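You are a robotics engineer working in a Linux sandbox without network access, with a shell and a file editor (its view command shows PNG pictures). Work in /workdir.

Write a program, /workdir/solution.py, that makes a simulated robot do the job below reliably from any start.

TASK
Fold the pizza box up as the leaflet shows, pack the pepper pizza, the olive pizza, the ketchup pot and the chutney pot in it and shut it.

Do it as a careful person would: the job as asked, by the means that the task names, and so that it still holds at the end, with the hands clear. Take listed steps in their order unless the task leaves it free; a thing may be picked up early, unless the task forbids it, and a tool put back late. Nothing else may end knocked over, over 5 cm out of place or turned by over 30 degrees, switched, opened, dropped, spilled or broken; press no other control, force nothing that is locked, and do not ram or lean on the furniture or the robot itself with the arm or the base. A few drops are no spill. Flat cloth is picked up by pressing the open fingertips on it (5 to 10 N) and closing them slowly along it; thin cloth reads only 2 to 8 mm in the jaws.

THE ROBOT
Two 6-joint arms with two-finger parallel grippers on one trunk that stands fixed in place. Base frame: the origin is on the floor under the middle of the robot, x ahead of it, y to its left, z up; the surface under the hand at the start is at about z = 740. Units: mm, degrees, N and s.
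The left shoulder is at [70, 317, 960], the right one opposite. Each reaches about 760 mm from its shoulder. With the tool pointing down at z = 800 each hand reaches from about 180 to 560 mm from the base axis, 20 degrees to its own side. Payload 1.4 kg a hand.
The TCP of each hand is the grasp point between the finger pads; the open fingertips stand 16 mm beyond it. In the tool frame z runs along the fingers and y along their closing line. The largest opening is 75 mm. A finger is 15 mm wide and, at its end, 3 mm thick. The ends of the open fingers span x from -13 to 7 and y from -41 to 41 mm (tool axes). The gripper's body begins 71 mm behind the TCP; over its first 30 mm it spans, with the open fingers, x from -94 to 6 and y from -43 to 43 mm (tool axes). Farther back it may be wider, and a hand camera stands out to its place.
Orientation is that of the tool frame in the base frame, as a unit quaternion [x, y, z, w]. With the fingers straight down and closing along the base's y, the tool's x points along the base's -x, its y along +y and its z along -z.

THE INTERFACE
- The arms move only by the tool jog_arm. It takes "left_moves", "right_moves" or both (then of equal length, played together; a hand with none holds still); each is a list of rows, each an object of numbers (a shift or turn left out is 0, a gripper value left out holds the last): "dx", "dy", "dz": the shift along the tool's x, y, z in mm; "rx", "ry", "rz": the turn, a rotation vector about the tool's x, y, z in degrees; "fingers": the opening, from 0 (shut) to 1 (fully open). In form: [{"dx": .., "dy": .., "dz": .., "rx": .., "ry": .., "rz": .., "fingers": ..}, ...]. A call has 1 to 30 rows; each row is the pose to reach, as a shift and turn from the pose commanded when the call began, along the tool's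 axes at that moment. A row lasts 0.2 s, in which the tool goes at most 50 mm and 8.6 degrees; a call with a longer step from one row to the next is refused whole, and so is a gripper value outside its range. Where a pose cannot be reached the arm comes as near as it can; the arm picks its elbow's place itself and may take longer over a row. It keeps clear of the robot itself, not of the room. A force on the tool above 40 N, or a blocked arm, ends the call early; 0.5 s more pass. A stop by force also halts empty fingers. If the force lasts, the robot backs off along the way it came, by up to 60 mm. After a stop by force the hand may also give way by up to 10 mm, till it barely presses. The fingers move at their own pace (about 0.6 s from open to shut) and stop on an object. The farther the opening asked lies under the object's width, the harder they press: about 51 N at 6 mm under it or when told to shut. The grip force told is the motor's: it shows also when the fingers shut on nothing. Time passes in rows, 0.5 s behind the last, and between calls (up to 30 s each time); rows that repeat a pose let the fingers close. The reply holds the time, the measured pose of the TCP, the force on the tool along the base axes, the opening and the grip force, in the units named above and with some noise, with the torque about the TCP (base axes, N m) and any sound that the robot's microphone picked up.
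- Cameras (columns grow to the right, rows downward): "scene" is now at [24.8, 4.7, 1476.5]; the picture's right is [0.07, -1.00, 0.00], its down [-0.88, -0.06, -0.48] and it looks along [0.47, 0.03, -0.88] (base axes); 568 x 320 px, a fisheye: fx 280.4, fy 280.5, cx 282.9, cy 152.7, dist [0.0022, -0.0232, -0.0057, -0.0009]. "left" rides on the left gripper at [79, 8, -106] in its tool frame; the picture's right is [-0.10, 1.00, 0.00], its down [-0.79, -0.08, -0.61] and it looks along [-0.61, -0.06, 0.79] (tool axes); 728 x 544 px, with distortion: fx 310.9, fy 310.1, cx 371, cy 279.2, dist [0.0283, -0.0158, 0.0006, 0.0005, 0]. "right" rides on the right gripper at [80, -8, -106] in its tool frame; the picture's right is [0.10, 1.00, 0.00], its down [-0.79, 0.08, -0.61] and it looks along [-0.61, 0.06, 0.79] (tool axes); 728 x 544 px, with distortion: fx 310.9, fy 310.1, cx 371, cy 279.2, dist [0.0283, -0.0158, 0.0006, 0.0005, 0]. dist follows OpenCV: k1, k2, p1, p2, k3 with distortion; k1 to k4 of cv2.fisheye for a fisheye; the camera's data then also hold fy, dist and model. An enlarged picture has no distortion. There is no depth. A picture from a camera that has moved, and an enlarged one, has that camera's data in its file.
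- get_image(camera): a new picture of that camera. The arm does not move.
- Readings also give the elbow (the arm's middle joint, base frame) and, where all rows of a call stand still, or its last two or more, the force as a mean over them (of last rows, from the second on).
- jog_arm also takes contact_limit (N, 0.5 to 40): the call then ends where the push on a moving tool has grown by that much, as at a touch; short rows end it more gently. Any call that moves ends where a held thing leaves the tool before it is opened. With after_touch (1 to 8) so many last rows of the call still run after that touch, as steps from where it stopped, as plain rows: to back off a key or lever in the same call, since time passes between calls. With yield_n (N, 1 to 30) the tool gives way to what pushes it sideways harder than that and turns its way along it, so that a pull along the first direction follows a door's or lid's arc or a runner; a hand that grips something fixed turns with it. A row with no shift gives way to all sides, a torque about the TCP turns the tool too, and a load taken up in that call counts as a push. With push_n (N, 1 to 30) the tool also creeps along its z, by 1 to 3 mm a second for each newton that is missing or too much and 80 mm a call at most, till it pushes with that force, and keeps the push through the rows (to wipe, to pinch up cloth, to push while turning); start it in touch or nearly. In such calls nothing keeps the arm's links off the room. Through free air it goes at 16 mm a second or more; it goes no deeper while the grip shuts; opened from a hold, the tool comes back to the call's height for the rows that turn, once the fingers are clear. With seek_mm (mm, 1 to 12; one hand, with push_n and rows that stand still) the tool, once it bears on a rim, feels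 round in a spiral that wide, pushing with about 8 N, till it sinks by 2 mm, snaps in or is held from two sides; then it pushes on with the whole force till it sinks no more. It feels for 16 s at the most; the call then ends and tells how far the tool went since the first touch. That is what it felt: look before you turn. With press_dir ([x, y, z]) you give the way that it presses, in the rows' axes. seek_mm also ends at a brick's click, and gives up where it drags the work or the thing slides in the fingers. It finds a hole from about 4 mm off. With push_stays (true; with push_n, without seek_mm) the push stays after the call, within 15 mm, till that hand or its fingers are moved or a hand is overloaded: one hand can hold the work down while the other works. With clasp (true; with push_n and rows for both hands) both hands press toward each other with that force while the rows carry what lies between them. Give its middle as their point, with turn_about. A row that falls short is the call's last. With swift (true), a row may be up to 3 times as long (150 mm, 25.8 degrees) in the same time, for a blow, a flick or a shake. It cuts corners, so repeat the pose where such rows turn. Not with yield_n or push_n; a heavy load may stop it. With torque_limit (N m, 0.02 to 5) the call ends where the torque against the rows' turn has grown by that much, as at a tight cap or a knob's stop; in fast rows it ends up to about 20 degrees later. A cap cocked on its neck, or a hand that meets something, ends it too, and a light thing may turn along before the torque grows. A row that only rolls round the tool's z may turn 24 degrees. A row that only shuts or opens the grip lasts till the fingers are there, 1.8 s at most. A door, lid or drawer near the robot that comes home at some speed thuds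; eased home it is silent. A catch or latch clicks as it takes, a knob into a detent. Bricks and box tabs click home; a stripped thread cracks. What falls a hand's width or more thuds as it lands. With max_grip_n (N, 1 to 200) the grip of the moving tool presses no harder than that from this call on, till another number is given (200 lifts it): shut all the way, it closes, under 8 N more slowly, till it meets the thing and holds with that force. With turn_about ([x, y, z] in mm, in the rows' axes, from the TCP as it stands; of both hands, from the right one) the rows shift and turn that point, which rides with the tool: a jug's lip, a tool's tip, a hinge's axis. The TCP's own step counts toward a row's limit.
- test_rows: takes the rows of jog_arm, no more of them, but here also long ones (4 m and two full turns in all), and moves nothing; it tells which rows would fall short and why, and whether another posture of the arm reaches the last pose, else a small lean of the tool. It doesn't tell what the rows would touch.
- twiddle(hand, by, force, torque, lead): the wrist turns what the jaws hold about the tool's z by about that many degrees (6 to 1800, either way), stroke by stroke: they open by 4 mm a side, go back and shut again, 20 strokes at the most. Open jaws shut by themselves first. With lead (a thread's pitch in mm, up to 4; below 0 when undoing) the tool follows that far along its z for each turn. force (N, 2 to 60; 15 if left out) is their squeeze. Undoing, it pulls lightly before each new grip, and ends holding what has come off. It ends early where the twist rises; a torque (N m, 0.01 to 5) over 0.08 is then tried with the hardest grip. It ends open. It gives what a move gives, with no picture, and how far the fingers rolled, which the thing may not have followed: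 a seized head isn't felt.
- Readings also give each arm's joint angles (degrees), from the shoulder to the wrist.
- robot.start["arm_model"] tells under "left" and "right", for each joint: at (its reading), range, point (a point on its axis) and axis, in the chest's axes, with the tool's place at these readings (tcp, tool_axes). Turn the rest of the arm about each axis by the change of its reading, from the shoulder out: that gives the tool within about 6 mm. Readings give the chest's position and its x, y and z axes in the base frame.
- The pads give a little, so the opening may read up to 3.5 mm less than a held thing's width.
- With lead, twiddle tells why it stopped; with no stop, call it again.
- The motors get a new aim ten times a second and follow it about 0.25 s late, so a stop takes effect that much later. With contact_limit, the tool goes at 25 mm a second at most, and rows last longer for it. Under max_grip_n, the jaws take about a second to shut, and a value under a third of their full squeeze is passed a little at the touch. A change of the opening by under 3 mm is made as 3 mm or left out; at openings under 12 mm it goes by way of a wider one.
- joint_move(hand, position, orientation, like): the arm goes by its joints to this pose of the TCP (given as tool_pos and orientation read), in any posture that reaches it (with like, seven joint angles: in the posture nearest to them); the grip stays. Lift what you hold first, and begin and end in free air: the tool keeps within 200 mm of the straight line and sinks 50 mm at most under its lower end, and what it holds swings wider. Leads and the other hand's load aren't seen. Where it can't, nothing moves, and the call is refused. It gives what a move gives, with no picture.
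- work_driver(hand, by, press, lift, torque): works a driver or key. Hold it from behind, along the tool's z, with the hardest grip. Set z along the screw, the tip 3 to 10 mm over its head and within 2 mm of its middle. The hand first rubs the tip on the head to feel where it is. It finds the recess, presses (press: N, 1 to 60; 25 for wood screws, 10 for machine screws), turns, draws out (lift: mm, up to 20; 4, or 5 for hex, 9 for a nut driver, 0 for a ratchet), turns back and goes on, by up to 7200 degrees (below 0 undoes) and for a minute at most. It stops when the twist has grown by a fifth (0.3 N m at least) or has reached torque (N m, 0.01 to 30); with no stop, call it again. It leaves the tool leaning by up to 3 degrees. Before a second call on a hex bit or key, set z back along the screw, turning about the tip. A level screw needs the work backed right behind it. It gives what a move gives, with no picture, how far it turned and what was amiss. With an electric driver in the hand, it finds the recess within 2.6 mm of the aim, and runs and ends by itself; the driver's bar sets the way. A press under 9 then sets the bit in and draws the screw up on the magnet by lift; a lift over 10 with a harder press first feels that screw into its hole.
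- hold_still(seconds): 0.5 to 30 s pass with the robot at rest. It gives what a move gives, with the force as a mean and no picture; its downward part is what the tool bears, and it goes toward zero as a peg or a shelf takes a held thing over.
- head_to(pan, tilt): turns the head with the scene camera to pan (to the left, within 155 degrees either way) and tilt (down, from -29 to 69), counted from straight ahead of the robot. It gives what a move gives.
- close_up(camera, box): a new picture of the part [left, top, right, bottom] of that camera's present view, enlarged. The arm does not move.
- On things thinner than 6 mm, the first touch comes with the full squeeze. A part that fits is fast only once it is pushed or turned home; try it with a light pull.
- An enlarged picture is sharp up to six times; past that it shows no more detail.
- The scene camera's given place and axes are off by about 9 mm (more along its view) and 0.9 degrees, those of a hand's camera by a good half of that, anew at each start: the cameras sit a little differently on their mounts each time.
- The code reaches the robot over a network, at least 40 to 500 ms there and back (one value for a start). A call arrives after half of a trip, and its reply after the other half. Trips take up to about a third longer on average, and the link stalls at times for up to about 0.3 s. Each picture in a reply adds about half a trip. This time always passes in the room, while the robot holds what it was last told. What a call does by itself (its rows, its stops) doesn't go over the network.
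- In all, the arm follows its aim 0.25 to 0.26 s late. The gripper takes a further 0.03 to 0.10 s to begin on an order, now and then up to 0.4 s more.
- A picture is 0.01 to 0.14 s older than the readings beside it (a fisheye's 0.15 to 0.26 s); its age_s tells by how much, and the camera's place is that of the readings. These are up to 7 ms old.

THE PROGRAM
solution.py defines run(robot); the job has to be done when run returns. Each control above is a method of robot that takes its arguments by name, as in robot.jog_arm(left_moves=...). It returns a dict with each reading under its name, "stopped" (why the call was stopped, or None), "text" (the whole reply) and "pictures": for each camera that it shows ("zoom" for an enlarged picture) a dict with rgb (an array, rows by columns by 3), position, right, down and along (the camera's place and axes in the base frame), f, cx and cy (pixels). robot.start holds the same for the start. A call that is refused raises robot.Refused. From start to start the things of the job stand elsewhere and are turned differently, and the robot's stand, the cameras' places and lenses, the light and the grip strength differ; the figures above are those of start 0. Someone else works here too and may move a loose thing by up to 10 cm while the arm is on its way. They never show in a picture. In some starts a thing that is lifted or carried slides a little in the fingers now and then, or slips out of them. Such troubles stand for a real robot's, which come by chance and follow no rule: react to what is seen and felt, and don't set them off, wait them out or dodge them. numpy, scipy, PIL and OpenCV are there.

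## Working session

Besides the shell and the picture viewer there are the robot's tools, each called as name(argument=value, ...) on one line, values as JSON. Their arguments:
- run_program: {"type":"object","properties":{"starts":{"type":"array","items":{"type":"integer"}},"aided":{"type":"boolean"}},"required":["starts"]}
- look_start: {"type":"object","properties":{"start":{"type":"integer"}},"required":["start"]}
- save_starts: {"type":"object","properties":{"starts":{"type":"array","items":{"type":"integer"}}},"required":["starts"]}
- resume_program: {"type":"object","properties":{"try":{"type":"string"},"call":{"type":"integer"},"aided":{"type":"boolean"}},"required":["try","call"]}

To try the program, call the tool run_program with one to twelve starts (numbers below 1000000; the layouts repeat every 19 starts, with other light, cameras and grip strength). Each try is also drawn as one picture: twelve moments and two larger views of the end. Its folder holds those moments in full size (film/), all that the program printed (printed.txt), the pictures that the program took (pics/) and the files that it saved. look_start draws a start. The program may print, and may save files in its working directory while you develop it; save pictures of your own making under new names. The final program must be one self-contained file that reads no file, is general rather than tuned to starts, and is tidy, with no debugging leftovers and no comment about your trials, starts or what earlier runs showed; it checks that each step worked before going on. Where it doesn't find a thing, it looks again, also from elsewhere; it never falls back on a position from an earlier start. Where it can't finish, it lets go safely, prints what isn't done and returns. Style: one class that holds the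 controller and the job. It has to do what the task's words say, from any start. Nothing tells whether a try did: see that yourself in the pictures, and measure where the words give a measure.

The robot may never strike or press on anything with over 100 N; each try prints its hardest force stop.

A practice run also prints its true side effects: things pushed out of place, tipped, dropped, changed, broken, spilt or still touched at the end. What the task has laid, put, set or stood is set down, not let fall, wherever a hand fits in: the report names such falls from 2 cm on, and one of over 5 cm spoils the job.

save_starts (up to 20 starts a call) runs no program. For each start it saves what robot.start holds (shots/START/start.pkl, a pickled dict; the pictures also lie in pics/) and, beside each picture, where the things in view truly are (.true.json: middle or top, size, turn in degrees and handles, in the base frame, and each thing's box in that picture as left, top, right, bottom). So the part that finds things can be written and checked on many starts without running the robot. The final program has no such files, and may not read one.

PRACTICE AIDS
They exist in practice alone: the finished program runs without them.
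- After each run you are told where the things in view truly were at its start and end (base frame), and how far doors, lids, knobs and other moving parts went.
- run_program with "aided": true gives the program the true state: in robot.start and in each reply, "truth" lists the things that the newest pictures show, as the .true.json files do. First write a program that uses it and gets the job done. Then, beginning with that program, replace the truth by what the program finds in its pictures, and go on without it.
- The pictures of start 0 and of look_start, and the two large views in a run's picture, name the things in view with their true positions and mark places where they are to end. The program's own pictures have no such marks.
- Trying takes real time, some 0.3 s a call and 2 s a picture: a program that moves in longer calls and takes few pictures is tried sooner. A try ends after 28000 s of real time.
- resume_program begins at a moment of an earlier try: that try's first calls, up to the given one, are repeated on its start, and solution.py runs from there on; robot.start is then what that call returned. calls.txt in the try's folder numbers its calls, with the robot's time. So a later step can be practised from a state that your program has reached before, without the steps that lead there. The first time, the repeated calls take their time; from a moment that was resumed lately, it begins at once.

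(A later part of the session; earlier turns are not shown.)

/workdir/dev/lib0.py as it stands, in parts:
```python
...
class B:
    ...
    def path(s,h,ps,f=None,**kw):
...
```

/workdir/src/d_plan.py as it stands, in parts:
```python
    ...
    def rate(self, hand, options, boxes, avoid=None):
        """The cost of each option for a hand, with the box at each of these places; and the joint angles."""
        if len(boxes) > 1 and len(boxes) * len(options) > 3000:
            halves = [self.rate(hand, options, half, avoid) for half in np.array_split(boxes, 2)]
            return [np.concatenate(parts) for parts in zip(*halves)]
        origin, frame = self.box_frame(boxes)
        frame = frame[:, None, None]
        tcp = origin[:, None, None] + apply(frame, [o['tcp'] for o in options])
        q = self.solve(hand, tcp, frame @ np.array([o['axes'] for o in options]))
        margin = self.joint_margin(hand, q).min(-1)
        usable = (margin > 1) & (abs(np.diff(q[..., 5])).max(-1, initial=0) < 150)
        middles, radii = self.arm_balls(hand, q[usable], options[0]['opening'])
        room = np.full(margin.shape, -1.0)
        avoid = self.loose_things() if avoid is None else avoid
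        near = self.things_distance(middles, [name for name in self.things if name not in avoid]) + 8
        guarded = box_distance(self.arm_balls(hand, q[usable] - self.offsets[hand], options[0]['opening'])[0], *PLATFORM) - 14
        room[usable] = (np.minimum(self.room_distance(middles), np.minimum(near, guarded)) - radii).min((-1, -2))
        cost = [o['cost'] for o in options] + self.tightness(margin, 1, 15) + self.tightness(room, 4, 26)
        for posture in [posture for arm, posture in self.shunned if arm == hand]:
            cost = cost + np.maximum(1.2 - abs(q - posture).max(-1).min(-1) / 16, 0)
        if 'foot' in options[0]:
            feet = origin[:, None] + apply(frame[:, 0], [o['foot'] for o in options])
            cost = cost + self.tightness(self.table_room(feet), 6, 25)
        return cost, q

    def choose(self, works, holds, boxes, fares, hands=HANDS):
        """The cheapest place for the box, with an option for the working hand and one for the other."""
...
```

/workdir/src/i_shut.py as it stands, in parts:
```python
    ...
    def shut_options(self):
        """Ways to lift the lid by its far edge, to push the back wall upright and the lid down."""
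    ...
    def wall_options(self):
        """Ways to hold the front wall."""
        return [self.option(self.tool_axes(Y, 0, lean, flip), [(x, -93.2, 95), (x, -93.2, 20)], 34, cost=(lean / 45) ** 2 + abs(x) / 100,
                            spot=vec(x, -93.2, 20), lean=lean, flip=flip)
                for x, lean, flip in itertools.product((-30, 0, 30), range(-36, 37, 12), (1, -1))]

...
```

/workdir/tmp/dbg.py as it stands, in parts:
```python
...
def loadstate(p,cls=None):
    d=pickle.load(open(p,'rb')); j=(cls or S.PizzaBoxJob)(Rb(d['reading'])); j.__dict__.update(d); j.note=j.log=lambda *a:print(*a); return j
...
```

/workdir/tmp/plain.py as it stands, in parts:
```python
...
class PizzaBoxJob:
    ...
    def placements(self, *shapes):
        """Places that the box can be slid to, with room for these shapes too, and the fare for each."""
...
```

```bash
cd /workdir && python - <<'E'
import re
p='src/d_plan.py'; s=open(p).read()
s=s.replace("if len(boxes) > 1 and len(boxes) * len(options) > 3000:","if len(boxes) > 1 and len(boxes) * len(options) * len(options[0]['tcp']) > 5000:")
open(p,'w').write(s)
E
./mk.sh dev/a1.py && timeout 500 python tmp/q5.py; free -m; cat src/x_dev.py dev/base1.py dev/a1.py
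```

```text
loaded 93 MB 0.9 s
placements 915 115 MB 1.2 s
side 145 MB 10.4 s
straddle 145 MB 15.6 s
placements 762 145 MB 17.3 s
packing 145 MB 23.3 s
raise 304 MB 31.3 s
tuck 304 MB 39.0 s
               total        used        free      shared  buff/cache   available
Mem:            3984         376        3505          13         346        3608
Swap:              0           0           0

import pickle, time, base64, zlib
np.set_printoptions(precision=1, suppress=True, linewidth=220)
SHORT={'lid flap':'flap','left lid wing':'left wing','right lid wing':'right wing'}
KNOWN={'mean force','time_s','tool_pos','orientation','contact_force','wrist_torque','grip_width','gripper_force','joint angles','elbow','chest position','chest axes','head pan, tilt','stopped','text','pictures','truth','arm_model'}
def ab(n): return ''.join(w[0] for w in n.split()).upper()
class Dev(PizzaBoxJob):
    SNAP=True
    def __init__(s, robot):
        s.T={}; s.calls=0; s.out=open('log.txt','w'); s.rec=[]; s.truth(robot.start); super().__init__(robot)
    def truth(s,r):
        for t in r.get('truth',[]) or []: s.T[t['name']]=t
        s.seen=[t['name'] for t in r.get('truth',[]) or []]; s.when=getattr(s,'when',{}); s.when.update({SHORT.get(n[10:],n[10:]):s.calls for n in s.seen}); s.fresh=[n for n,c in s.when.items() if 0<=s.calls-c<3]
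    def call(s,control,**kw):
        r=super().call(control,**kw); s.calls+=1; s.truth(r)
        if r.get('stopped'): s.log('STOPPED',r['stopped'][:70],[(r[h+'_contact_force'],s.in_box(s.fingertip(h))) for h in HANDS if h in r['stopped']] if s.box is not None else '')
        for k in r:
            if 'joints allow' not in k and k not in KNOWN and k.replace('left_','').replace('right_','') not in KNOWN and control not in('get_image','close_up'): s.log('KEY',control,k,str(r[k])[:150])
        return r
    def log(s,*a): print(f'[{s.calls} {s.reading["time_s"]:.0f}s]',*a,file=s.out,flush=True)
    def tang(s): return {SHORT.get(n[10:],n[10:]):t['now'] for n,t in s.T.items() if 'now' in t and n.startswith('pizza box')}
    def tbox(s): b=s.T.get('pizza box'); return vec(*b['centre'][:2],b['yaw']) if b else s.box
    def state(s): return ' '.join(f"{''.join(w[0] for w in n.split()).upper()}={a:.0f}" for n,a in s.tang().items() if abs(a-s.__dict__.setdefault('shown',{}).get(n,0))>1.5 and not s.shown.__setitem__(n,a))+f" box{s.tbox()}"+(f" tilt{s.T['pizza box']['tilt']}" if s.T.get('pizza box',{}).get('tilt') else '')
    def st(s,tag,h,finger=0):
        fr=s.box_frame()[1]; s.log(tag,h[0],'tip',s.in_box(s.fingertip(h,finger)),'F',s.force(h)@fr,'lag',(s.aimed_joints(h)-s.joints(h))[3:],'w',s.reading[h+'_grip_width'],'g',s.reading[h+'_gripper_force'],s.state())
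    def snap(s,P=(0,0,20),n=62):
        if not s.SNAP: return
        u=np.clip(s.project(s.placed(s.overview),s.in_room([P]))[0][0],[n,n],[568-n,320-n]); s.call('close_up',camera='scene',box=[int(x) for x in(u[0]-n,u[1]-n,u[0]+n,u[1]+n)]); s.log('snap')
    def keep(s):
        s.rec.append((s.calls,s.tbox(),s.tang(),{h:s.joints(h) for h in HANDS},dict(s.opening))); pickle.dump(s.rec,open('rec.pkl','wb'))
    def save(s,tag):
        d={k:v for k,v in s.__dict__.items() if k not in('robot','out','rim','borders','reading','rec','picture','checkpoint','get_ready')}; d['reading']={k:v for k,v in s.reading.items() if k not in('pictures','text','truth','arm_model')}
        pickle.dump(d,open(f'state_{tag}.pkl','wb')); s.log('SAVED',tag,'call',s.calls)
    def restore(s,blob):
        d=pickle.loads(zlib.decompress(base64.b64decode(blob))); s.__dict__.update(d); s.adrift={h:True for h in HANDS}
    def route(s,h,goal,opening):
        t=time.process_time()
        try: return super().route(h,goal,opening)
        finally:
            if time.process_time()-t>1.5: s.log('route cpu',h,round(time.process_time()-t,1),s.clearance(h,np.array([s.aimed_joints(h),goal]),opening),s.aimed_joints(h),goal)
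    def move(s,w,*a,**k):
        import sys
        f=sys._getframe(1)
        while f.f_code.co_name in('go','fold','push_up','meet_edge'): f=f.f_back
        name=f.f_code.co_name
        try: return super().move(w,*a,**k)
        finally:
            if name not in('settle','travel','get_ready','bear_down','let_up') and s.box is not None:
                h=list(w)[0]; way=f.f_locals.get('way') or {}; s.st(f'{name}:{f.f_lineno-f.f_code.co_firstlineno}',h,way.get('finger',0))
    def final(s): s.shown={}; return s.state()
    def settle(s,h,goal,*a):
        super().settle(h,goal,*a); e=s.pose(h)[0]-s.chain(h,goal[:6])[0]
        if np.linalg.norm(e)>3: s.log('UNSETTLED',h,e@s.box_frame()[1],'q',s.joints(h),'lack',goal[:6]-s.joints(h),'trim',s.trim[h],'F',s.force(h))
class E(Dev):
    """aided runs log the truth beside what the program sees (USE=2), or let it stand in (USE=0); views are recorded"""
    USE=2; zero=None; last='ready'
    def fake(s): return type(s.robot).__name__=='Fake'
    def aided(s): return 'pizza box' in s.T
    def note(s,tag,*a):
        def f(x):
            if isinstance(x,dict): return x['hand'][0]+str({k:(np.round(v,1).tolist() if k=='spot' else v) for k,v in x.items() if k in('flip','lean','x','most','askew','back','spot','side')})
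            return np.round(x,2) if x is not None else ''
        s.log(tag,s.undone[0],*map(f,a),'box',s.box,'cpu',round(time.process_time()))
    def arrange(s,*a):
        r=super().arrange(*a); s.note('plan',*r); return r
    def slide(s,goal): s.note('slide',goal); super().slide(goal)
    def draw_tray(s,goal): s.note('tray',goal); super().draw_tray(goal)
    def carry(s,n,way,goal):
        s.note('plan',way); r=super().carry(n,way,goal); s.log('KEPT' if r else 'LOST',n); return r
    def steps(s): s.checkpoint(''); return super().steps()
    def checkpoint(s,what):
        what=s.undone[0]; s.log('LOOKED',what,s.final(),'SEEN',' '.join(f"{ab(n)}{a:.0f}" for n,a in s.angles.items() if abs(a)>3)); s.save(str(s.calls)+'_'+what.replace(' ','_'))
    def let_go(s):
        import sys; s.log('TROUBLE',repr(sys.exc_info()[1])); super().let_go()
    def mapped(s,n):
        t=s.T[n]; z=s.zero or (s.box,s.box); p=s.absolute(s.relative(vec(*t['centre'][:2],t['yaw']),z[0]),z[1]); return p
    def calibrate(s):
        super().calibrate()
        if s.aided(): s.zero=(s.tbox(),s.box.copy())
        s.log('calibrated',s.box-s.tbox())
    def view_of(s,camera,raw):
        v=super().view_of(camera,raw); v['call']=s.calls; return v
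    def record(s,kind,view,**k):
        if s.fake(): return
        s.recs=getattr(s,'recs',0)+1
        st={a:getattr(s,a) for a in('box','angles','doubts','things','obstacles','table','palette','opening','offsets','mounts','locked')}
        png=cv2.imencode('.png',view['rgb'])[1]
        pickle.dump(dict(kind=kind,undone=s.undone[0],view={a:b for a,b in view.items() if a!='rgb'},png=png,state=st,q={h:s.joints(h) for h in HANDS},fresh=s.fresh,
            tbox=s.mapped('pizza box') if s.aided() else s.box,tang=s.tang(),tthings={n:s.mapped(n) for n in list(PLACES)+['serving tray'] if n in s.T},**k),open(f'rec_{s.calls:04d}_{s.recs:03d}.pkl','wb'))
    def fit_box(s,view,doubts,doubt=11.):
        if s.fake(): return np.r_[s.box[:3],0],dict(s.angles),90
        if view.get('recorded') is None: s.record('box',view,doubt=doubt); view['recorded']=s.recs
        q,B,sc=super().fit_box(view,doubts,doubt)
        if not s.aided(): s.log('fit',view['recorded'],view['camera'],doubt,q-np.r_[s.box,0],{ab(n):round(B[n]) for n in B if doubts[n]>3},round(sc)); return q,B,sc
        p=s.mapped('pizza box'); p[2]=s.box[2]+(p[2]-s.box[2]+180)%360-180
        A={**s.angles,**{n:a for n,a in s.tang().items() if n in s.fresh}}
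        bad={ab(n):(round(A[n]),round(B[n])) for n in A if n in s.fresh and doubts[n]>3 and abs(A[n]-B[n])>9}
        miss=bad or (abs(q[:3]-p)>[10,10,4]).any(); s.log('MISS' if miss else 'fit',view['recorded'],view['camera'],doubt,q-np.r_[p,0],{ab(n):round(B[n]-A[n]) for n in A if doubts[n]>3},bad,round(sc))
        return (np.r_[p,0],A,90) if s.USE==0 else (q,B,sc)
    def find_thing(s,view,n,*a):
        p,sc=super().find_thing(view,n,*a)
        if view.get('recorded') is None: s.record('thing',view,name=n,args=a); view['recorded']=s.recs
        if sc>.2: s.log('thing',view['recorded'],view['camera'],n,round(float(sc),2),(p-s.mapped(n))[:2] if n in s.T else p)
        return p,sc
    def find_tray(s,view,*a):
        p,sc=super().find_tray(view,*a); s.log('tray seen',view['camera'],round(float(sc),2),(p-s.mapped('serving tray'))[:2] if 'serving tray' in s.T and s.zero else p); return p,sc
    def sight(s,h,n): return s.things[n] if s.fake() else super().sight(h,n)
    def look_at_things(s):
        if not(s.fake() and len(s.things)>1): super().look_at_things()
def run(robot):
    s=E(robot)
    if BLOB: s.restore(BLOB); s.get_ready=lambda:None
    try: s.do_job()
    except Exception:
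        import traceback; s.log('CRASH',traceback.format_exc()); print('CRASH')
    s.log('END',s.undone[:1],s.final())
```

```bash
cd /workdir && cat src/j_job.py
```

```text
    # ---------------------------------------------------------------- keeping track

    def set_box(self, pose):
        """Notes a new place of the box and of what is in it, and where the tray belongs if the box may touch it."""
        packed = {name: self.relative(place, self.box) for name, place in self.things.items() if name not in self.loose_things()}
        self.box = pose[:3]
        self.things.update({name: self.absolute(place, self.box) for name, place in packed.items()})
        if self.home is None and self.card_distance(self.in_box(self.tray_outline(self.things['tray'])), self.angles).min() < 25:
            self.home = self.things['tray']

    def expect(self, doubt, **angles):
        """Notes at what angles a stroke should have left some creases, and how unsure that is."""
        for key, angle in angles.items():
            self.angles[key.replace('_', ' ')], self.doubts[key.replace('_', ' ')] = angle, doubt

    def expect_between(self, name, low, high):
        self.expect((high - low) / 4, **{name: (low + high) / 2})

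    def search_box(self, view, doubt, slack):
        """Fits the box to a view with all creases in some doubt, first widely and then near the best place."""
        known, doubts = self.box, {name: max(value, slack * (name not in LOCKED or not self.locked)) for name, value in self.doubts.items()}
        self.box = self.fit_box(view, doubts, doubt)[0][:3]
        fit = self.fit_box(view, doubts)
        self.box = known
        return fit

    def box_fits(self):
        """Fits of the box to ever wider searches, at last from a hand."""
        points = self.in_room(self.shape_points(self.angles))
        for margin, doubt in ((45, 30), (150, 100)):
            view = self.picture('scene', np.vstack([points + margin * shift for shift in (X + Y, -X - Y, X - Y + Z)]))
            if margin < 100:
                yield self.fit_box(view, self.doubts)
            yield self.search_box(view, doubt, doubt / 12)
        yield self.search_box(view, 30, 22)
        yield self.search_box(self.look_from_above(self.box), 100, 25)

    def look(self):
        """Parks the arms and sees where the box stands and how far it is folded."""
        self.park(*HANDS)
        fits = []
        for fit in self.box_fits():
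            fits.append(fit)
            pose, angles, score = max(fits, key=lambda fit: fit[2])
            if score > 77 - len(fits):
                break
        if score < 50:
            raise Trouble('the box is not to be seen')
        self.angles = angles
        self.set_box(pose)
        self.doubts = {name: min(doubt, 2) for name, doubt in self.doubts.items()}
        if (self.angles['right wing'] > 80 or self.home is not None) and self.angles['back wall'] < 30:
            self.look_at_things()
        elif self.home is not None:
            self.look_at_tray()
        if self.angles['back wall'] + self.angles['lid'] > 160 and self.contents_show():
            self.expect_open()
            raise Trouble('the lid is still open')

    def contents_show(self):
        view = self.picture('scene', self.grid(self.box, 150, 150, 20).reshape(-1, 3))
        return sum(self.find_thing(view, name, self.box, 90, {})[1] > 1.5 * LIKENESS for name in PLACES) > 1

    def expect_open(self):
        """Notes that the lid has sprung back."""
        self.expect(16, back_wall=58, lid=48, flap=60)

    def look_from_above(self, place):
        """A picture of a place on the table from the hand that gets the best view of it."""
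        count, views = 2000, []
        axes = turn(self.random.uniform(-45, 45, (count, 3)) * [1, 1, 0]) @ about(2, self.random.uniform(-180, 180, count)) @ np.diag([-1.0, 1, -1])
        away = self.random.uniform(260, 460, count)
        places = vec(*place[:2], TABLE) - apply(axes, vec(80, 0, -106) + away[:, None] * vec(-0.4, 0, 0.92))
        for hand in HANDS:
            q = self.solve(hand, places, axes)
            free = (self.joint_margin(hand, q) > 8) & (self.clearance(hand, q, OPEN) > 60) & (places[:, 2] > TABLE + 130)
            views += [(far - 500 * (tool @ vec(0.4, 0, -0.92))[2], hand, posture) for far, tool, posture in zip(away[free], axes[free], q[free])]
        if not views:
            raise Trouble('no hand can look there')
        _, hand, posture = min(views, key=lambda view: view[0])
        self.travel(hand, np.r_[posture, OPEN], rest=2)
        view = self.picture(hand)
        self.park(hand)
        return view

    def glance(self, way, most=35):
        """Sees the box from the hand that is about to work on it. Believes a shift only up to so much."""
        view = self.picture(way['hand'])
        pose, angles, score = self.fit_box(view, self.doubts)
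        if score < 62:
            pose, angles, score = max((pose, angles, score + 4), self.fit_box(view, self.doubts, 35), key=lambda fit: fit[2])
        if score < 48 or (abs(pose[:3] - self.box) > [35, 35, 14]).any():
            raise Trouble('the box is not as it was')
        self.angles.update({name: angles[name] for name, doubt in self.doubts.items() if doubt > 3})
        way['frame'] = np.clip(pose, np.r_[self.box, 0] - most, np.r_[self.box, 0] + most)
        self.set_box(way['frame'])

    def view_around(self, pose, reach):
        """A picture of the table around a pose, with the middle and the reach of a search in it."""
        return self.picture('scene', self.grid(pose, reach + 30, reach + 30, 20).reshape(-1, 3)), pose, reach

    def look_at_tray(self):
        tray = self.things['tray']
        view = self.view_around(tray, 190)[0]
        pose, score = self.find_tray(view, tray, 120)
        if score < 0.12:
            pose, score = self.find_tray(self.picture('scene'), tray, 400)
        if score > 0.12:
            self.things['tray'] = np.r_[pose[:2], tray[2] + (pose[2] - tray[2] + 90) % 180 - 90]
        return view

    def thing_views(self):
        """Ever wider views for the pizzas and the pots, at last from a hand."""
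        view, pose = self.look_at_tray(), self.things['tray']
        yield [(view, pose, 190), self.view_around(self.box, 120)]
        yield [self.view_around(middle[:2] + shift, 150) for middle in (pose, self.box) for shift in itertools.product((-140, 140), repeat=2)]
        for middle in (pose, self.box):
            yield [(self.look_from_above(middle), middle, 190)]

    def look_at_things(self):
        """Finds the tray, the pizzas and the pots."""
        found = {}
        for views in self.thing_views():
            for name in PLACES:
                if name not in found:
                    pose, score = max((self.find_thing(view, name, middle, reach, found) for view, middle, reach in views), key=lambda fit: fit[1])
                    found.update({name: pose} if score > LIKENESS else {})
            self.things.update(found)
            if len(found) == len(PLACES):
                return
        raise Trouble(f'not to be seen: {", ".join(name for name in PLACES if name not in found)}')

    # ---------------------------------------------------------------- the job

    def arrange(self, works, holds=None, shapes=()):
        """Chooses hands and postures for a step, the more freely the oftener it has been tried.
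        Slides the box first where that makes the step easier."""
        spread = 0.4 * max(self.tries[self.undone[0]] - 1, 0)
        works = [dict(option, cost=option['cost'] + spread * self.random.uniform(-0.5, 0.5)) for option in works]
        for attempt in range(4):
            cost, _, way, hold = self.choose(works, holds, self.box[None], np.zeros(1))
            if attempt < 3 and not self.stands_well(shapes):
                cost = np.inf
            if cost < 1.5 + attempt or attempt == 3:
                break
            least, place, _, _ = self.choose(works, holds, *self.placements(*shapes))
            if least >= cost - 0.2 or abs(place - self.box).max() < 1:
                break
            self.slide(place)
            self.look()
        if way is None:
            raise Trouble('no hand can get at it')
        return way, hold

    def approach(self, way, most=35):
        """Brings a hand over its work and looks from there."""
        place = way['tcp'][0] + way['axes'][0] @ vec(0, way['finger'] * way['opening'] / 2, TIP)
        self.travel(way['hand'], self.stroke(way, place), rest=2)
        self.glance(way, most)

    def let_go(self):
        """Opens the hands a little and lifts them off their work, setting them more upright on the way.
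        Later plans shun the postures in which that was needed."""
        for hand in HANDS:
            if abs(self.aimed_joints(hand) - PARKED).max() > 8:
                self.shunned.append((hand, self.joints(hand)))
                self.trim[hand], tip, axes = np.zeros(6), self.fingertip(hand), self.pose(hand)[1]
                righting = 30 * np.cross(axes[:, 2], -Z)
                opening = min(self.reading[hand + '_grip_width'] + 14, OPEN)
                for heights in ((0,), (0, 0, 0), (15, 40, 70)):
                    points = [self.waypoint(hand, tip + height * Z, turn(righting * height / 70) @ axes, opening) for height in heights]
                    self.play({hand: self.rows_through(hand, points, 20)}, max_grip_n=200)
                    self.anchor(hand)

    def bend(self, name, enough=None):
        """Overbends a panel, stroke by stroke, till it stays up. Its first strokes are short ones."""
        most, enough = BENDS[name.split()[-1]][0], enough or BENDS[name.split()[-1]][1]
        way, _ = self.arrange(self.straddle_options(name))
        self.doubts[name] = max(self.doubts[name], 10)
        self.approach(way)
        start, last_strokes, reached = self.box, 2, 0
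        for dip in (0.2, 0.2, 0.8, 0.2, -0.4, 0.2, 1.3, 0.2, 0.8, 0.2):
            before = self.angles[name]
            last_strokes -= before > max(enough - 12, 30)
            if before >= enough or last_strokes < 0 or np.linalg.norm(self.box - start) > 25:
                break
            goal = most if before > 31 or before > 24 and reached > 69 else 52 + 0.8 * before
            self.expect_between(name, before - 8, 0.6 * goal + 4)
            reached = self.straddle(way, before, goal, dip)
            self.expect_between(name, before - 8, max(0.6 * reached + 4, before + 4) + 6 * (reached > 140))
            for ear in self.angles:
                if PANELS[ear][0] == name and reached > 140:
                    self.expect_between(ear, -50, 4)
            self.glance(way)
        self.doubts[name] = 4
        self.move({way['hand']: [self.stroke(way, self.felt(way) + 45 * Z, axes=way['axes'][2])]}, 20)

    def side_options(self, name):
        inward = self.crease_of(name)[1][0]
        spots = [(x * inward, y, cost) for x, cost in ((-15, 0), (15, 0), (40, 0.5)) for y in (-62, 0, 62)]
        return self.swing_options(name), self.hold_options(spots, self.angles)

    def fold_side(self, name):
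        """Starts a side with one hand. Then one hand holds the base down and the other overbends the side."""
        if self.angles[name] < 12:
            self.bend(name, 14)
            if self.angles[name] < 12:
                return
            self.park(*HANDS)
        try:
            way, hold = self.arrange(*self.side_options(name))
        except Trouble:
            if self.angles[name] > 55:
                raise
            return self.bend(name, 60)
        self.doubts[name] = max(self.doubts[name], 10)
        self.approach(hold)
        self.press(hold, 4 * way['push'])
        self.approach(way)
        start = self.angles[name]
        self.expect_between(name, start - 8, 102)
        for ear in self.angles:
            if PANELS[ear][0] == name:
                self.expect_between(ear, -55, 4)
        self.swing_side(way, start, BENDS['side'][0])
        self.glance(way)
        self.doubts[name] = 4
        self.let_up(hold)

    def turn_ear(self, ear):
        spots = [(x, y, 0) for x in (-55, 0, 55) for y in (-55, 0, 60)]
        way, hold = self.arrange(self.ear_options(ear), self.hold_options(spots, self.angles))
        self.approach(hold)
        self.press(hold)
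        self.doubts[ear] = max(self.doubts[ear], 12)
        self.approach(way)
        self.fold_ear(way, ear)
        self.let_up(hold)

    def roll_front(self):
        standing = self.angles['front wall'] > 84
        spots = [(x, y, cost) for x in (-55, 0, 55) for y, cost in ((25, 0), (48, 0.1), (68, 0.9))]
        way, hold = self.arrange(self.front_options(), self.hold_options(spots, self.angles))
        self.approach(hold)
        self.press(hold, 6 * Y)
        self.approach(way)
        for push in (14, 18, 11, 16, None):
            if self.angles['front wall'] > 20:
                break
            if push is None:
                raise Trouble('the front wall stays flat')
            self.lift_front(way, push)
            self.glance(way)
        self.heard = ''
        self.fold_inner_wall(way)
        self.seat_tabs(way)
        self.locked = 'click' in self.heard or standing and self.tries['lock the front wall'] > 2
        if self.locked:
            self.expect(0, **LOCKED)
        self.let_up(hold)

    def is_packed(self, name):
        """Whether a thing lies near its place in the box, clear of the ways of the wings, the flap and the back wall."""
        x, y, angle = self.relative(self.things[name], self.box)
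        half = vec(*SIZES[name.split()[-1]][:2]) / 2
        if name.endswith('pizza'):
            half = abs(about(2, angle)[:2, :2]) @ (half - 5) + 5
        return np.hypot(x - PLACES[name][0], y - PLACES[name][1]) < 18 and abs(x) + half[0] < 89 and -72 < y - half[1] and y + half[1] < 89

    def pack(self, name):
        """Puts a thing into the box, after bringing the box and the tray within one hand's reach."""
        for attempt in range(3):
            cost, way, goal = self.plan_carry(name)
            if cost < 1.5 + attempt or attempt == 2:
                break
            least, box, tray = self.plan_packing([other for other in PLACES if not self.is_packed(other)])
            if not np.isfinite(least) or abs(np.r_[box - self.box, tray - self.things['tray']]).max() < 1:
                break
            if abs(box - self.box).max() > 1:
                self.slide(box)
                self.look()
            if abs(tray - self.things['tray']).max() > 1:
                self.draw_tray(tray)
            self.look()
        if not np.isfinite(cost):
            raise Trouble('no hand can get at it')
        self.carry(name, way, goal)

    def tray_is_home(self):
        if self.home is None:
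            return True
        off = self.things['tray'] - self.home
        return np.linalg.norm(off[:2]) < min(20 + 6 * self.tries['put the tray back'], 42) and abs(off[2]) < 14

    def raise_back(self):
        shapes = [{**self.angles, 'lid': angle} for angle in (15, 30, 50, 75)]
        way, hold = self.arrange(self.shut_options(), self.wall_options(), shapes)
        self.approach(hold)
        self.hold_wall(hold)
        self.approach(way, 4)
        self.raise_lid(way, hold)

    def shut(self):
        way, post = self.arrange(self.tuck_options(), self.post_options(), [self.angles])
        self.doubts.update({'back wall': 6, 'lid': 6})
        self.approach(way)
        try:
            self.shut_lid(way, post)
        except Trouble:
            self.expect_open()
            raise
        self.expect(20, back_wall=80)
        self.expect(30, lid=90, flap=85)

    def press_lid(self):
        """Presses the tucked lid down on the walls."""
        spots = [self.on_panel('lid', (x, 290, 0)) for x in (-40, 0, 40)]
        options = [self.option(about(2, roll) @ self.tool_axes(Y, 0, lean), [spot + 60 * Z, spot], 0, cost=(lean / 40) ** 2 + abs(spot[0]) / 80, spot=spot)
                   for spot, roll, lean in itertools.product(spots, range(0, 360, 45), (-25, 0, 25))]
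        way, _ = self.arrange(options)
        self.approach(way)
        hand, spot = way['hand'], way['spot']
        self.settle(hand, self.stroke(way, spot + 14 * Z))
        self.move({hand: [self.stroke(way, vec(*spot[:2], 53), -force * Z) for force in (0, 5, 9)]}, 4, rest=5)
        self.move({hand: [self.stroke(way, spot + height * Z) for height in (0, 60)]}, 12)
        self.expect(8, lid=self.angles['lid'], back_wall=self.angles['back wall'])

    def get_ready(self):
        for hand in HANDS:
            q = self.aimed_joints(hand)
            self.move({hand: [np.r_[q[0], PARKED[1:5], q[5], OPEN], np.r_[PARKED, OPEN]]}, 45)
        for pan, tilt in HEAD_POSES:
            self.call('head_to', pan=pan, tilt=tilt)
            self.call('hold_still', seconds=0.5)
            try:
                self.calibrate()
                self.look_at_things()
                break
            except Trouble as trouble:
                print(f'find the blank: {trouble}')
                self.park(*HANDS)
        else:
            raise Trouble('the things of the job are not all to be seen')
        places = self.placements()
        self.sides.sort(key=lambda side: self.choose(*self.side_options(f'{side} side'), *places)[0]
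                        + self.choose(self.straddle_options(f'{side} side'), None, *places)[0])

    def steps(self):
        """The steps of the job in their order: what to do, whether it is done, and how to do it."""
        angles = self.angles
        raised, swing = angles['back wall'] > 30, angles['back wall'] + angles['lid']

        def eased(what, by):
            return by * max(self.tries[what] - 1, 0)

        def bend(name, settled):
            what, step = f'fold the {name}', self.fold_side if name.endswith('side') else self.bend
            return what, settled or angles[name] > BENDS[name.split()[-1]][2] - eased(what, 2), step, name

        def ears(end, settled):
            return [(f'turn in the {ear}', settled or angles[ear] > 72, self.turn_ear, ear) for ear in (f'left {end} ear', f'right {end} ear')]

        sides = [bend(f'{side} side', self.locked or angles[f'{side} front ear'] > 30) for side in self.sides]
        return [*sides, *ears('front', self.locked), ('lock the front wall', self.locked, self.roll_front),
                *ears('back', raised or len(self.loose_things()) < len(self.things)), *[bend(name, raised) for name in ('flap', 'left wing', 'right wing')],
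                *[(f'pack the {name}', raised or self.is_packed(name), self.pack, name) for name in PLACES],
                ('put the tray back', self.tray_is_home(), self.draw_tray, self.home),
                ('raise the back wall', angles['back wall'] > max(38 - eased('raise the back wall', 3), 30), self.raise_back),
                ('shut the lid', swing > 160, self.shut),
                ('press the lid home', swing > 177 - 2 * self.tries['press the lid home'], self.press_lid)]

    def work(self):
        """Looks, takes the first step that isn't done and looks again, till all are done."""
        while True:
            what = 'see the box'
            try:
                self.look()
                left = [step for step in self.steps() if not step[1]]
                self.undone = [step[0] for step in left]
                if not left:
                    return
                what, _, step, *arguments = left[0]
                if self.tries[what] < TRIES:
                    step(*arguments)
            except Trouble as trouble:
                print(f'{what}: {trouble}')
                self.let_go()
            else:
                self.shunned = []
            self.tries[what] += 1
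            if self.tries[what] > TRIES:
                return

    def do_job(self):
        try:
            self.get_ready()
            self.work()
        except (Trouble, self.robot.Refused) as trouble:
            print(trouble)
            self.let_go()
        print('Not done: ' + '; '.join(self.undone) if self.undone else 'The box is folded, packed and shut.')
```

```bash
cd /workdir && cat > tmp/q6.py <<'E'
import sys,time,glob,resource; sys.path.insert(0,'/workdir/tmp')
from dbg import *
def mem(t): print(t,resource.getrusage(0).ru_maxrss//1024,'MB',round(time.process_time(),1),'s',flush=True)
j=loadstate(sorted(glob.glob('runs/086_start76/state_*right_wing*'))[-1]); P=j.placements(); mem(f'placements {len(P[0])}')
a=j.shut_options(); mem(f'shut {len(a)} {a[0]["tcp"].shape}')
b=j.wall_options(); mem(f'wall {len(b)} {b[0]["tcp"].shape}')
j.choose(a,b,*P); mem('raise')
E
timeout 500 python tmp/q6.py; cat src/i_shut.py
```

```text
placements 762 112 MB 2.8 s
shut 210 (7, 3) 112 MB 3.3 s
wall 42 (2, 3) 112 MB 3.3 s
raise 304 MB 10.5 s

    # ---------------------------------------------------------------- shutting

    def lid_pose(self, way, wall, lid, reach):
        """The place of the shut fingertips and the tool's axes that push the lid so far from its crease."""
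        swing = wall + lid
        back = np.interp(swing, [0, 60, 100, 130], [way['back'], 46, 46, 38])
        axes = self.tool_axes(-Y, back, way['lean'], way['flip'])
        x = np.interp(reach, [60, 150], [np.clip(way['x'], -30, 30), way['x']])
        on_face, corner = (self.on_panel('lid', (x, 146.7 + s, -2), back_wall=wall, lid=lid) for s in (reach, 184))
        if swing < 62:
            return corner + (184 - reach) * self.tool_axes(-Y, back - 14)[:, 2], axes
        return on_face, axes

    def shut_options(self):
        """Ways to lift the lid by its far edge, to push the back wall upright and the lid down."""
        path = [(0, 0, 184), (5, 35, 160), (6, 72, 125), (0, 78, 3), (90, 40, 3)]
        options = []
        for x, lean, flip, back in itertools.product(range(-60, 61, 30), range(-36, 37, 12), (1, -1), (44, 34, 24)):
            way = dict(x=x, lean=lean, flip=flip, back=back)
            places, axes = zip(*[self.lid_pose(way, *stage) for stage in path])
            options.append(self.option(np.array([axes[0], axes[0], *axes]), [places[0] + vec(0, 34, 60), places[0] + vec(0, 23, 14), *places], 0,
                                       cost=(lean / 45) ** 2 + (x / 55) ** 2 + ((44 - back) / 15) ** 2, foot=places[0], **way))
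        return options

    def wall_options(self):
        """Ways to hold the front wall."""
        return [self.option(self.tool_axes(Y, 0, lean, flip), [(x, -93.2, 95), (x, -93.2, 20)], 34, cost=(lean / 45) ** 2 + abs(x) / 100,
                            spot=vec(x, -93.2, 20), lean=lean, flip=flip)
                for x, lean, flip in itertools.product((-30, 0, 30), range(-36, 37, 12), (1, -1))]

    def hold_wall(self, hold):
        hand, place = hold['hand'], hold['spot']
        self.settle(hand, self.stroke(hold, place + 44 * Z))
        self.settle(hand, self.stroke(hold, place), 10)
        self.move({hand: [self.stroke(hold, place, opening=0)]}, rest=5, max_grip_n=60)

    def brace(self, hold, place, force):
        return self.stroke(hold, place, force * Y, 0, self.tool_axes(Y, -force / 3, hold['lean'], hold['flip']))

    def raise_lid(self, way, hold):
        """Lifts a flat lid by its far edge till it stays up a little; then gets under it and down to its crease."""
        hand, flat = way['hand'], self.angles['back wall'] + self.angles['lid'] < 14
        self.expect(17, back_wall=31, lid=28)

        def push(wall, lid, reach, shift=(0, 0, 0), force=(0, 0, 0)):
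            place, axes = self.lid_pose(way, wall, lid, reach)
            return self.stroke(way, place + shift, force, axes=axes)

        def go(start, end, count=6, step=12):
            self.move({hand: [push(*stage) for stage in np.linspace(start, end, count)[1:]]}, step)

        low = 8 * abs(cos_sin(way['lean'])[1])
        self.move({hand: [push(0, 0, 184, (0, 33, 36))]})
        self.settle(hand, push(0, 0, 184, (0, 18, 9 + low)), 8)
        held = self.felt(hold)
        if flat:
            place, borne = self.touch_down(way, [push(0, 0, 184, (0, 13, height)) for height in np.arange(4 + low, -3, -2)])
            ground = (place[2] + 1.5 + borne / 11) * Z
            self.move({hand: [push(0, 0, 184, ground + (0, off, 2)) for off in (13, 5)] + [push(0, 0, 184, ground, (0, -force, -2)) for force in (0, 3, 6, 9)],
                       hold['hand']: [self.brace(hold, held + force * Y, force) for force in (0, 0, 0, 2, 4, 6)]}, 4)
            stages = (0, 0, 8), (1, 3, 7), (3, 12, 6), (5, 40, 5), (6, 68, 4)
            for first, last in zip(stages, stages[1:]):
                rows = [push(wall, lid, 184, ground, (0, -force * cos_sin(wall + lid - 12)[0], -force * cos_sin(wall + lid - 12)[1]))
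                        for wall, lid, force in np.linspace(first, last, 7)[1:]]
                self.move({hand: rows, hold['hand']: [self.brace(hold, held + (last[2] - 4) * Y, last[2] - 2)]}, 10)
            self.call('hold_still', seconds=5)
            go((6, 64, 186), (3, 36, 188))
            go((3, 36, 188), (0, 10, 204))
        else:
            self.move({hand: [push(0, 10, 204)]})
        go((0, 10, 204), (1, 12, 154), step=8)
        go((1, 12, 154), (5, 35, 152))
        go((5, 35, 152), (6, 54, 145))
        go((6, 56, 145), (5, 70, 110))
        go((5, 70, 110), (0, 58, 34), 4)
        self.settle(hand, push(0, 78, 3, (0, 9, 5)), 8)
        self.move({hand: [push(0, 78, 3, (0, 7, -3)), push(0, 78, 3, (0, -1, -3))]}, 4)
        self.push_wall(way, hold, held)

    def push_wall(self, way, hold, held):
        hand, x = way['hand'], np.clip(way['x'], -30, 30)
        shift = np.maximum((self.felt(way) - self.lid_pose(way, 0, 78, 2)[0]) * [0, 1, 1], [0, -20, 0])

        def push(wall, inward, lift):
            c, s = cos_sin(wall)
            place = vec(x, 96.6 + 53.5 * c + 1.5 * s, 1.5 + (53.5 - 4 * s) * s)
            return self.stroke(way, place + shift, vec(0, -inward * c - lift * s, lift * c - inward * s), axes=self.lid_pose(way, wall, 40, 0)[1])

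        self.move({hand: [push(0, force, 0) for force in (4, 8, 11)], hold['hand']: [self.brace(hold, held, force) for force in (4, 8, 11)]}, 5)
        for part in np.array_split(np.linspace(0, 54, 18), 3):
            self.move({hand: [push(wall, 11 - wall / 14, min(2 + wall / 3, 6)) for wall in part]}, 5)
        self.move({hand: [push(wall, 7 - (wall - 54) / 9, 6) for wall in np.linspace(57, 88, 10)]}, 5)
        self.call('hold_still', seconds=10)
        self.move({hand: [push(wall, 0, 0) for wall in (75, 60, 45)] + [self.stroke(way, vec(x, 200, 40) + shift, axes=self.lid_pose(way, 45, 0, 0)[1])],
                   hold['hand']: [self.stroke(hold, held, opening=0)]}, 8)
        self.move({hold['hand']: [self.stroke(hold, held + height * Z) for height in (0, 0, 0, 75)]}, 10, max_grip_n=200)

    def lid_angles(self, swing):
        """How the back wall and the lid share a swing, pushed from where they rest."""
        wall, lid = self.angles['back wall'], self.angles['lid']
        wall = np.interp(swing, [min(wall + lid, 140), 143, 153], [min(wall, 85), 85, 90])
        return {'back wall': wall, 'lid': swing - wall}

    def on_lid(self, x, swing, back, depth):
        """The place of a fingertip that lies on the lid, or leans over it, so far beyond its far edge."""
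        return self.on_panel('lid', (x, 329.5, -1), **self.lid_angles(swing)) - depth * vec(0, *cos_sin(max(swing, 90 - back)))

    def tuck_options(self):
        """Ways to lower the lid with one finger and to tuck its flap in with the other."""
        rest, options = self.angles['back wall'] + self.angles['lid'], []
        for x, lean, flip, back in itertools.product((-25, 0, 25), range(-30, 31, 10), (1, -1), (16, 0, -18, -36, -46)):
            start = self.on_lid(x, rest, back, 24) + 17 * Y
            axes = [self.tool_axes(-Y, tilt, lean, flip) for tilt in (back, back, 0, -14, 10)]
            places = [start + 55 * Z, start, self.on_lid(x, 160, 0, 28), self.on_lid(x, 172, 0, 73), self.on_lid(x, 180, 0, 65)]
            options.append(self.option(axes, places, OPEN, -flip, (lean / 35) ** 2 + abs(x) / 60 + (16 - back) / 45 + (back < -40),
                                       x=x, lean=lean, flip=flip, back=back, alone=2))
        return options

    def post_options(self):
        """Ways to stand the shut fingers on the table, against the back wall."""
        return [self.option(self.tool_axes(-Y, 17, lean, flip), [(0, 135, 80), (0, 107, 0)], 0, cost=(lean / 40) ** 2,
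                            spot=vec(0, 107, 0), foot=vec(0, 107, 0), lean=lean, flip=flip)
                for lean, flip in itertools.product(range(-30, 31, 10), (1, -1))]

    def shut_lid(self, way, post):
        """Lowers the lid and tucks its flap in. The finger slides outward along the lid at first: that draws the
        back wall up, so that the wings pass over the back ears."""
        hand, x, flare = way['hand'], way['x'], self.angles['flap']
        rest = self.angles['back wall'] + self.angles['lid']

        def tool(back):
            return self.tool_axes(-Y, back, way['lean'], way['flip'])

        def lower(swing, back, depth, down=0.0, shift=(0, 0, 0)):
            return self.stroke(way, self.on_lid(x, swing, back, depth) + shift, -down * Z, axes=tool(back))

        def tuck(swing, flap, back, force):
            place = self.on_panel('flap', (x, 329.5 + 28, 0), flap=flap, **self.lid_angles(swing))
            return self.stroke(dict(way, finger=way['flip']), place, force * Y, OPEN, tool(back))

        def go(stroke, first, last, count, step):
            self.move({hand: [stroke(*stage) for stage in np.linspace(first, last, count)]}, step)

        leaning, past = max(way['back'], -36), max(126, rest + 4)
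        self.settle(hand, lower(rest, way['back'], 24, shift=(0, 17, 45)))
        self.move({hand: [lower(rest, way['back'], 24, shift=(0, 17, 0))]}, 15)
        go(lower, (rest, way['back'], 24), (past, leaning, 12), 8, 10)
        go(lower, (past, leaning, 12, 1), (145, leaning, 17, 1), 4, 10)
        go(lower, (145, leaning, 17, 1.5), (160, 0, 28, 1.5), 5, 8)
        self.expect(3, back_wall=88)
        self.expect(25, lid=70)
        self.expect(10, flap=flare)
        self.glance(way)
        if self.angles['lid'] < 52 or self.reading[hand + '_gripper_force'] > 8:
            raise Trouble('the lid has not come down freely')
        spot = post['spot'] + x * X
        self.travel(post['hand'], self.stroke(post, spot + vec(0, 28, 80)))
        self.settle(post['hand'], self.stroke(post, spot + vec(0, 14, 14)))
        self.press(dict(post, spot=spot))
        go(tuck, (161, flare, -1, 0), (162, 85, -3, 5), 5, 6)
        go(tuck, (162, 85, -3, 5), (163, 106, -5, 10), 5, 6)
        go(tuck, (163, 106, -5, 10), (168, 104, -7, 10), 4, 5)
        go(tuck, (168, 104, -7, 10), (172, 104, -13, 9), 4, 5)
        go(tuck, (172, 104, -13, 9), (171, 80, -10, 0), 4, 6)
        go(lower, (172, -4, 65, 2), (172, 10, 65, 2), 3, 6)
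        go(lower, (175, 10, 65, 4), (180, 10, 65, 8), 3, 4)
        self.move({hand: [lower(180, 10, 65, shift=height * Z) for height in (0, 15, 70)]}, 12)
        self.let_up(post)
```

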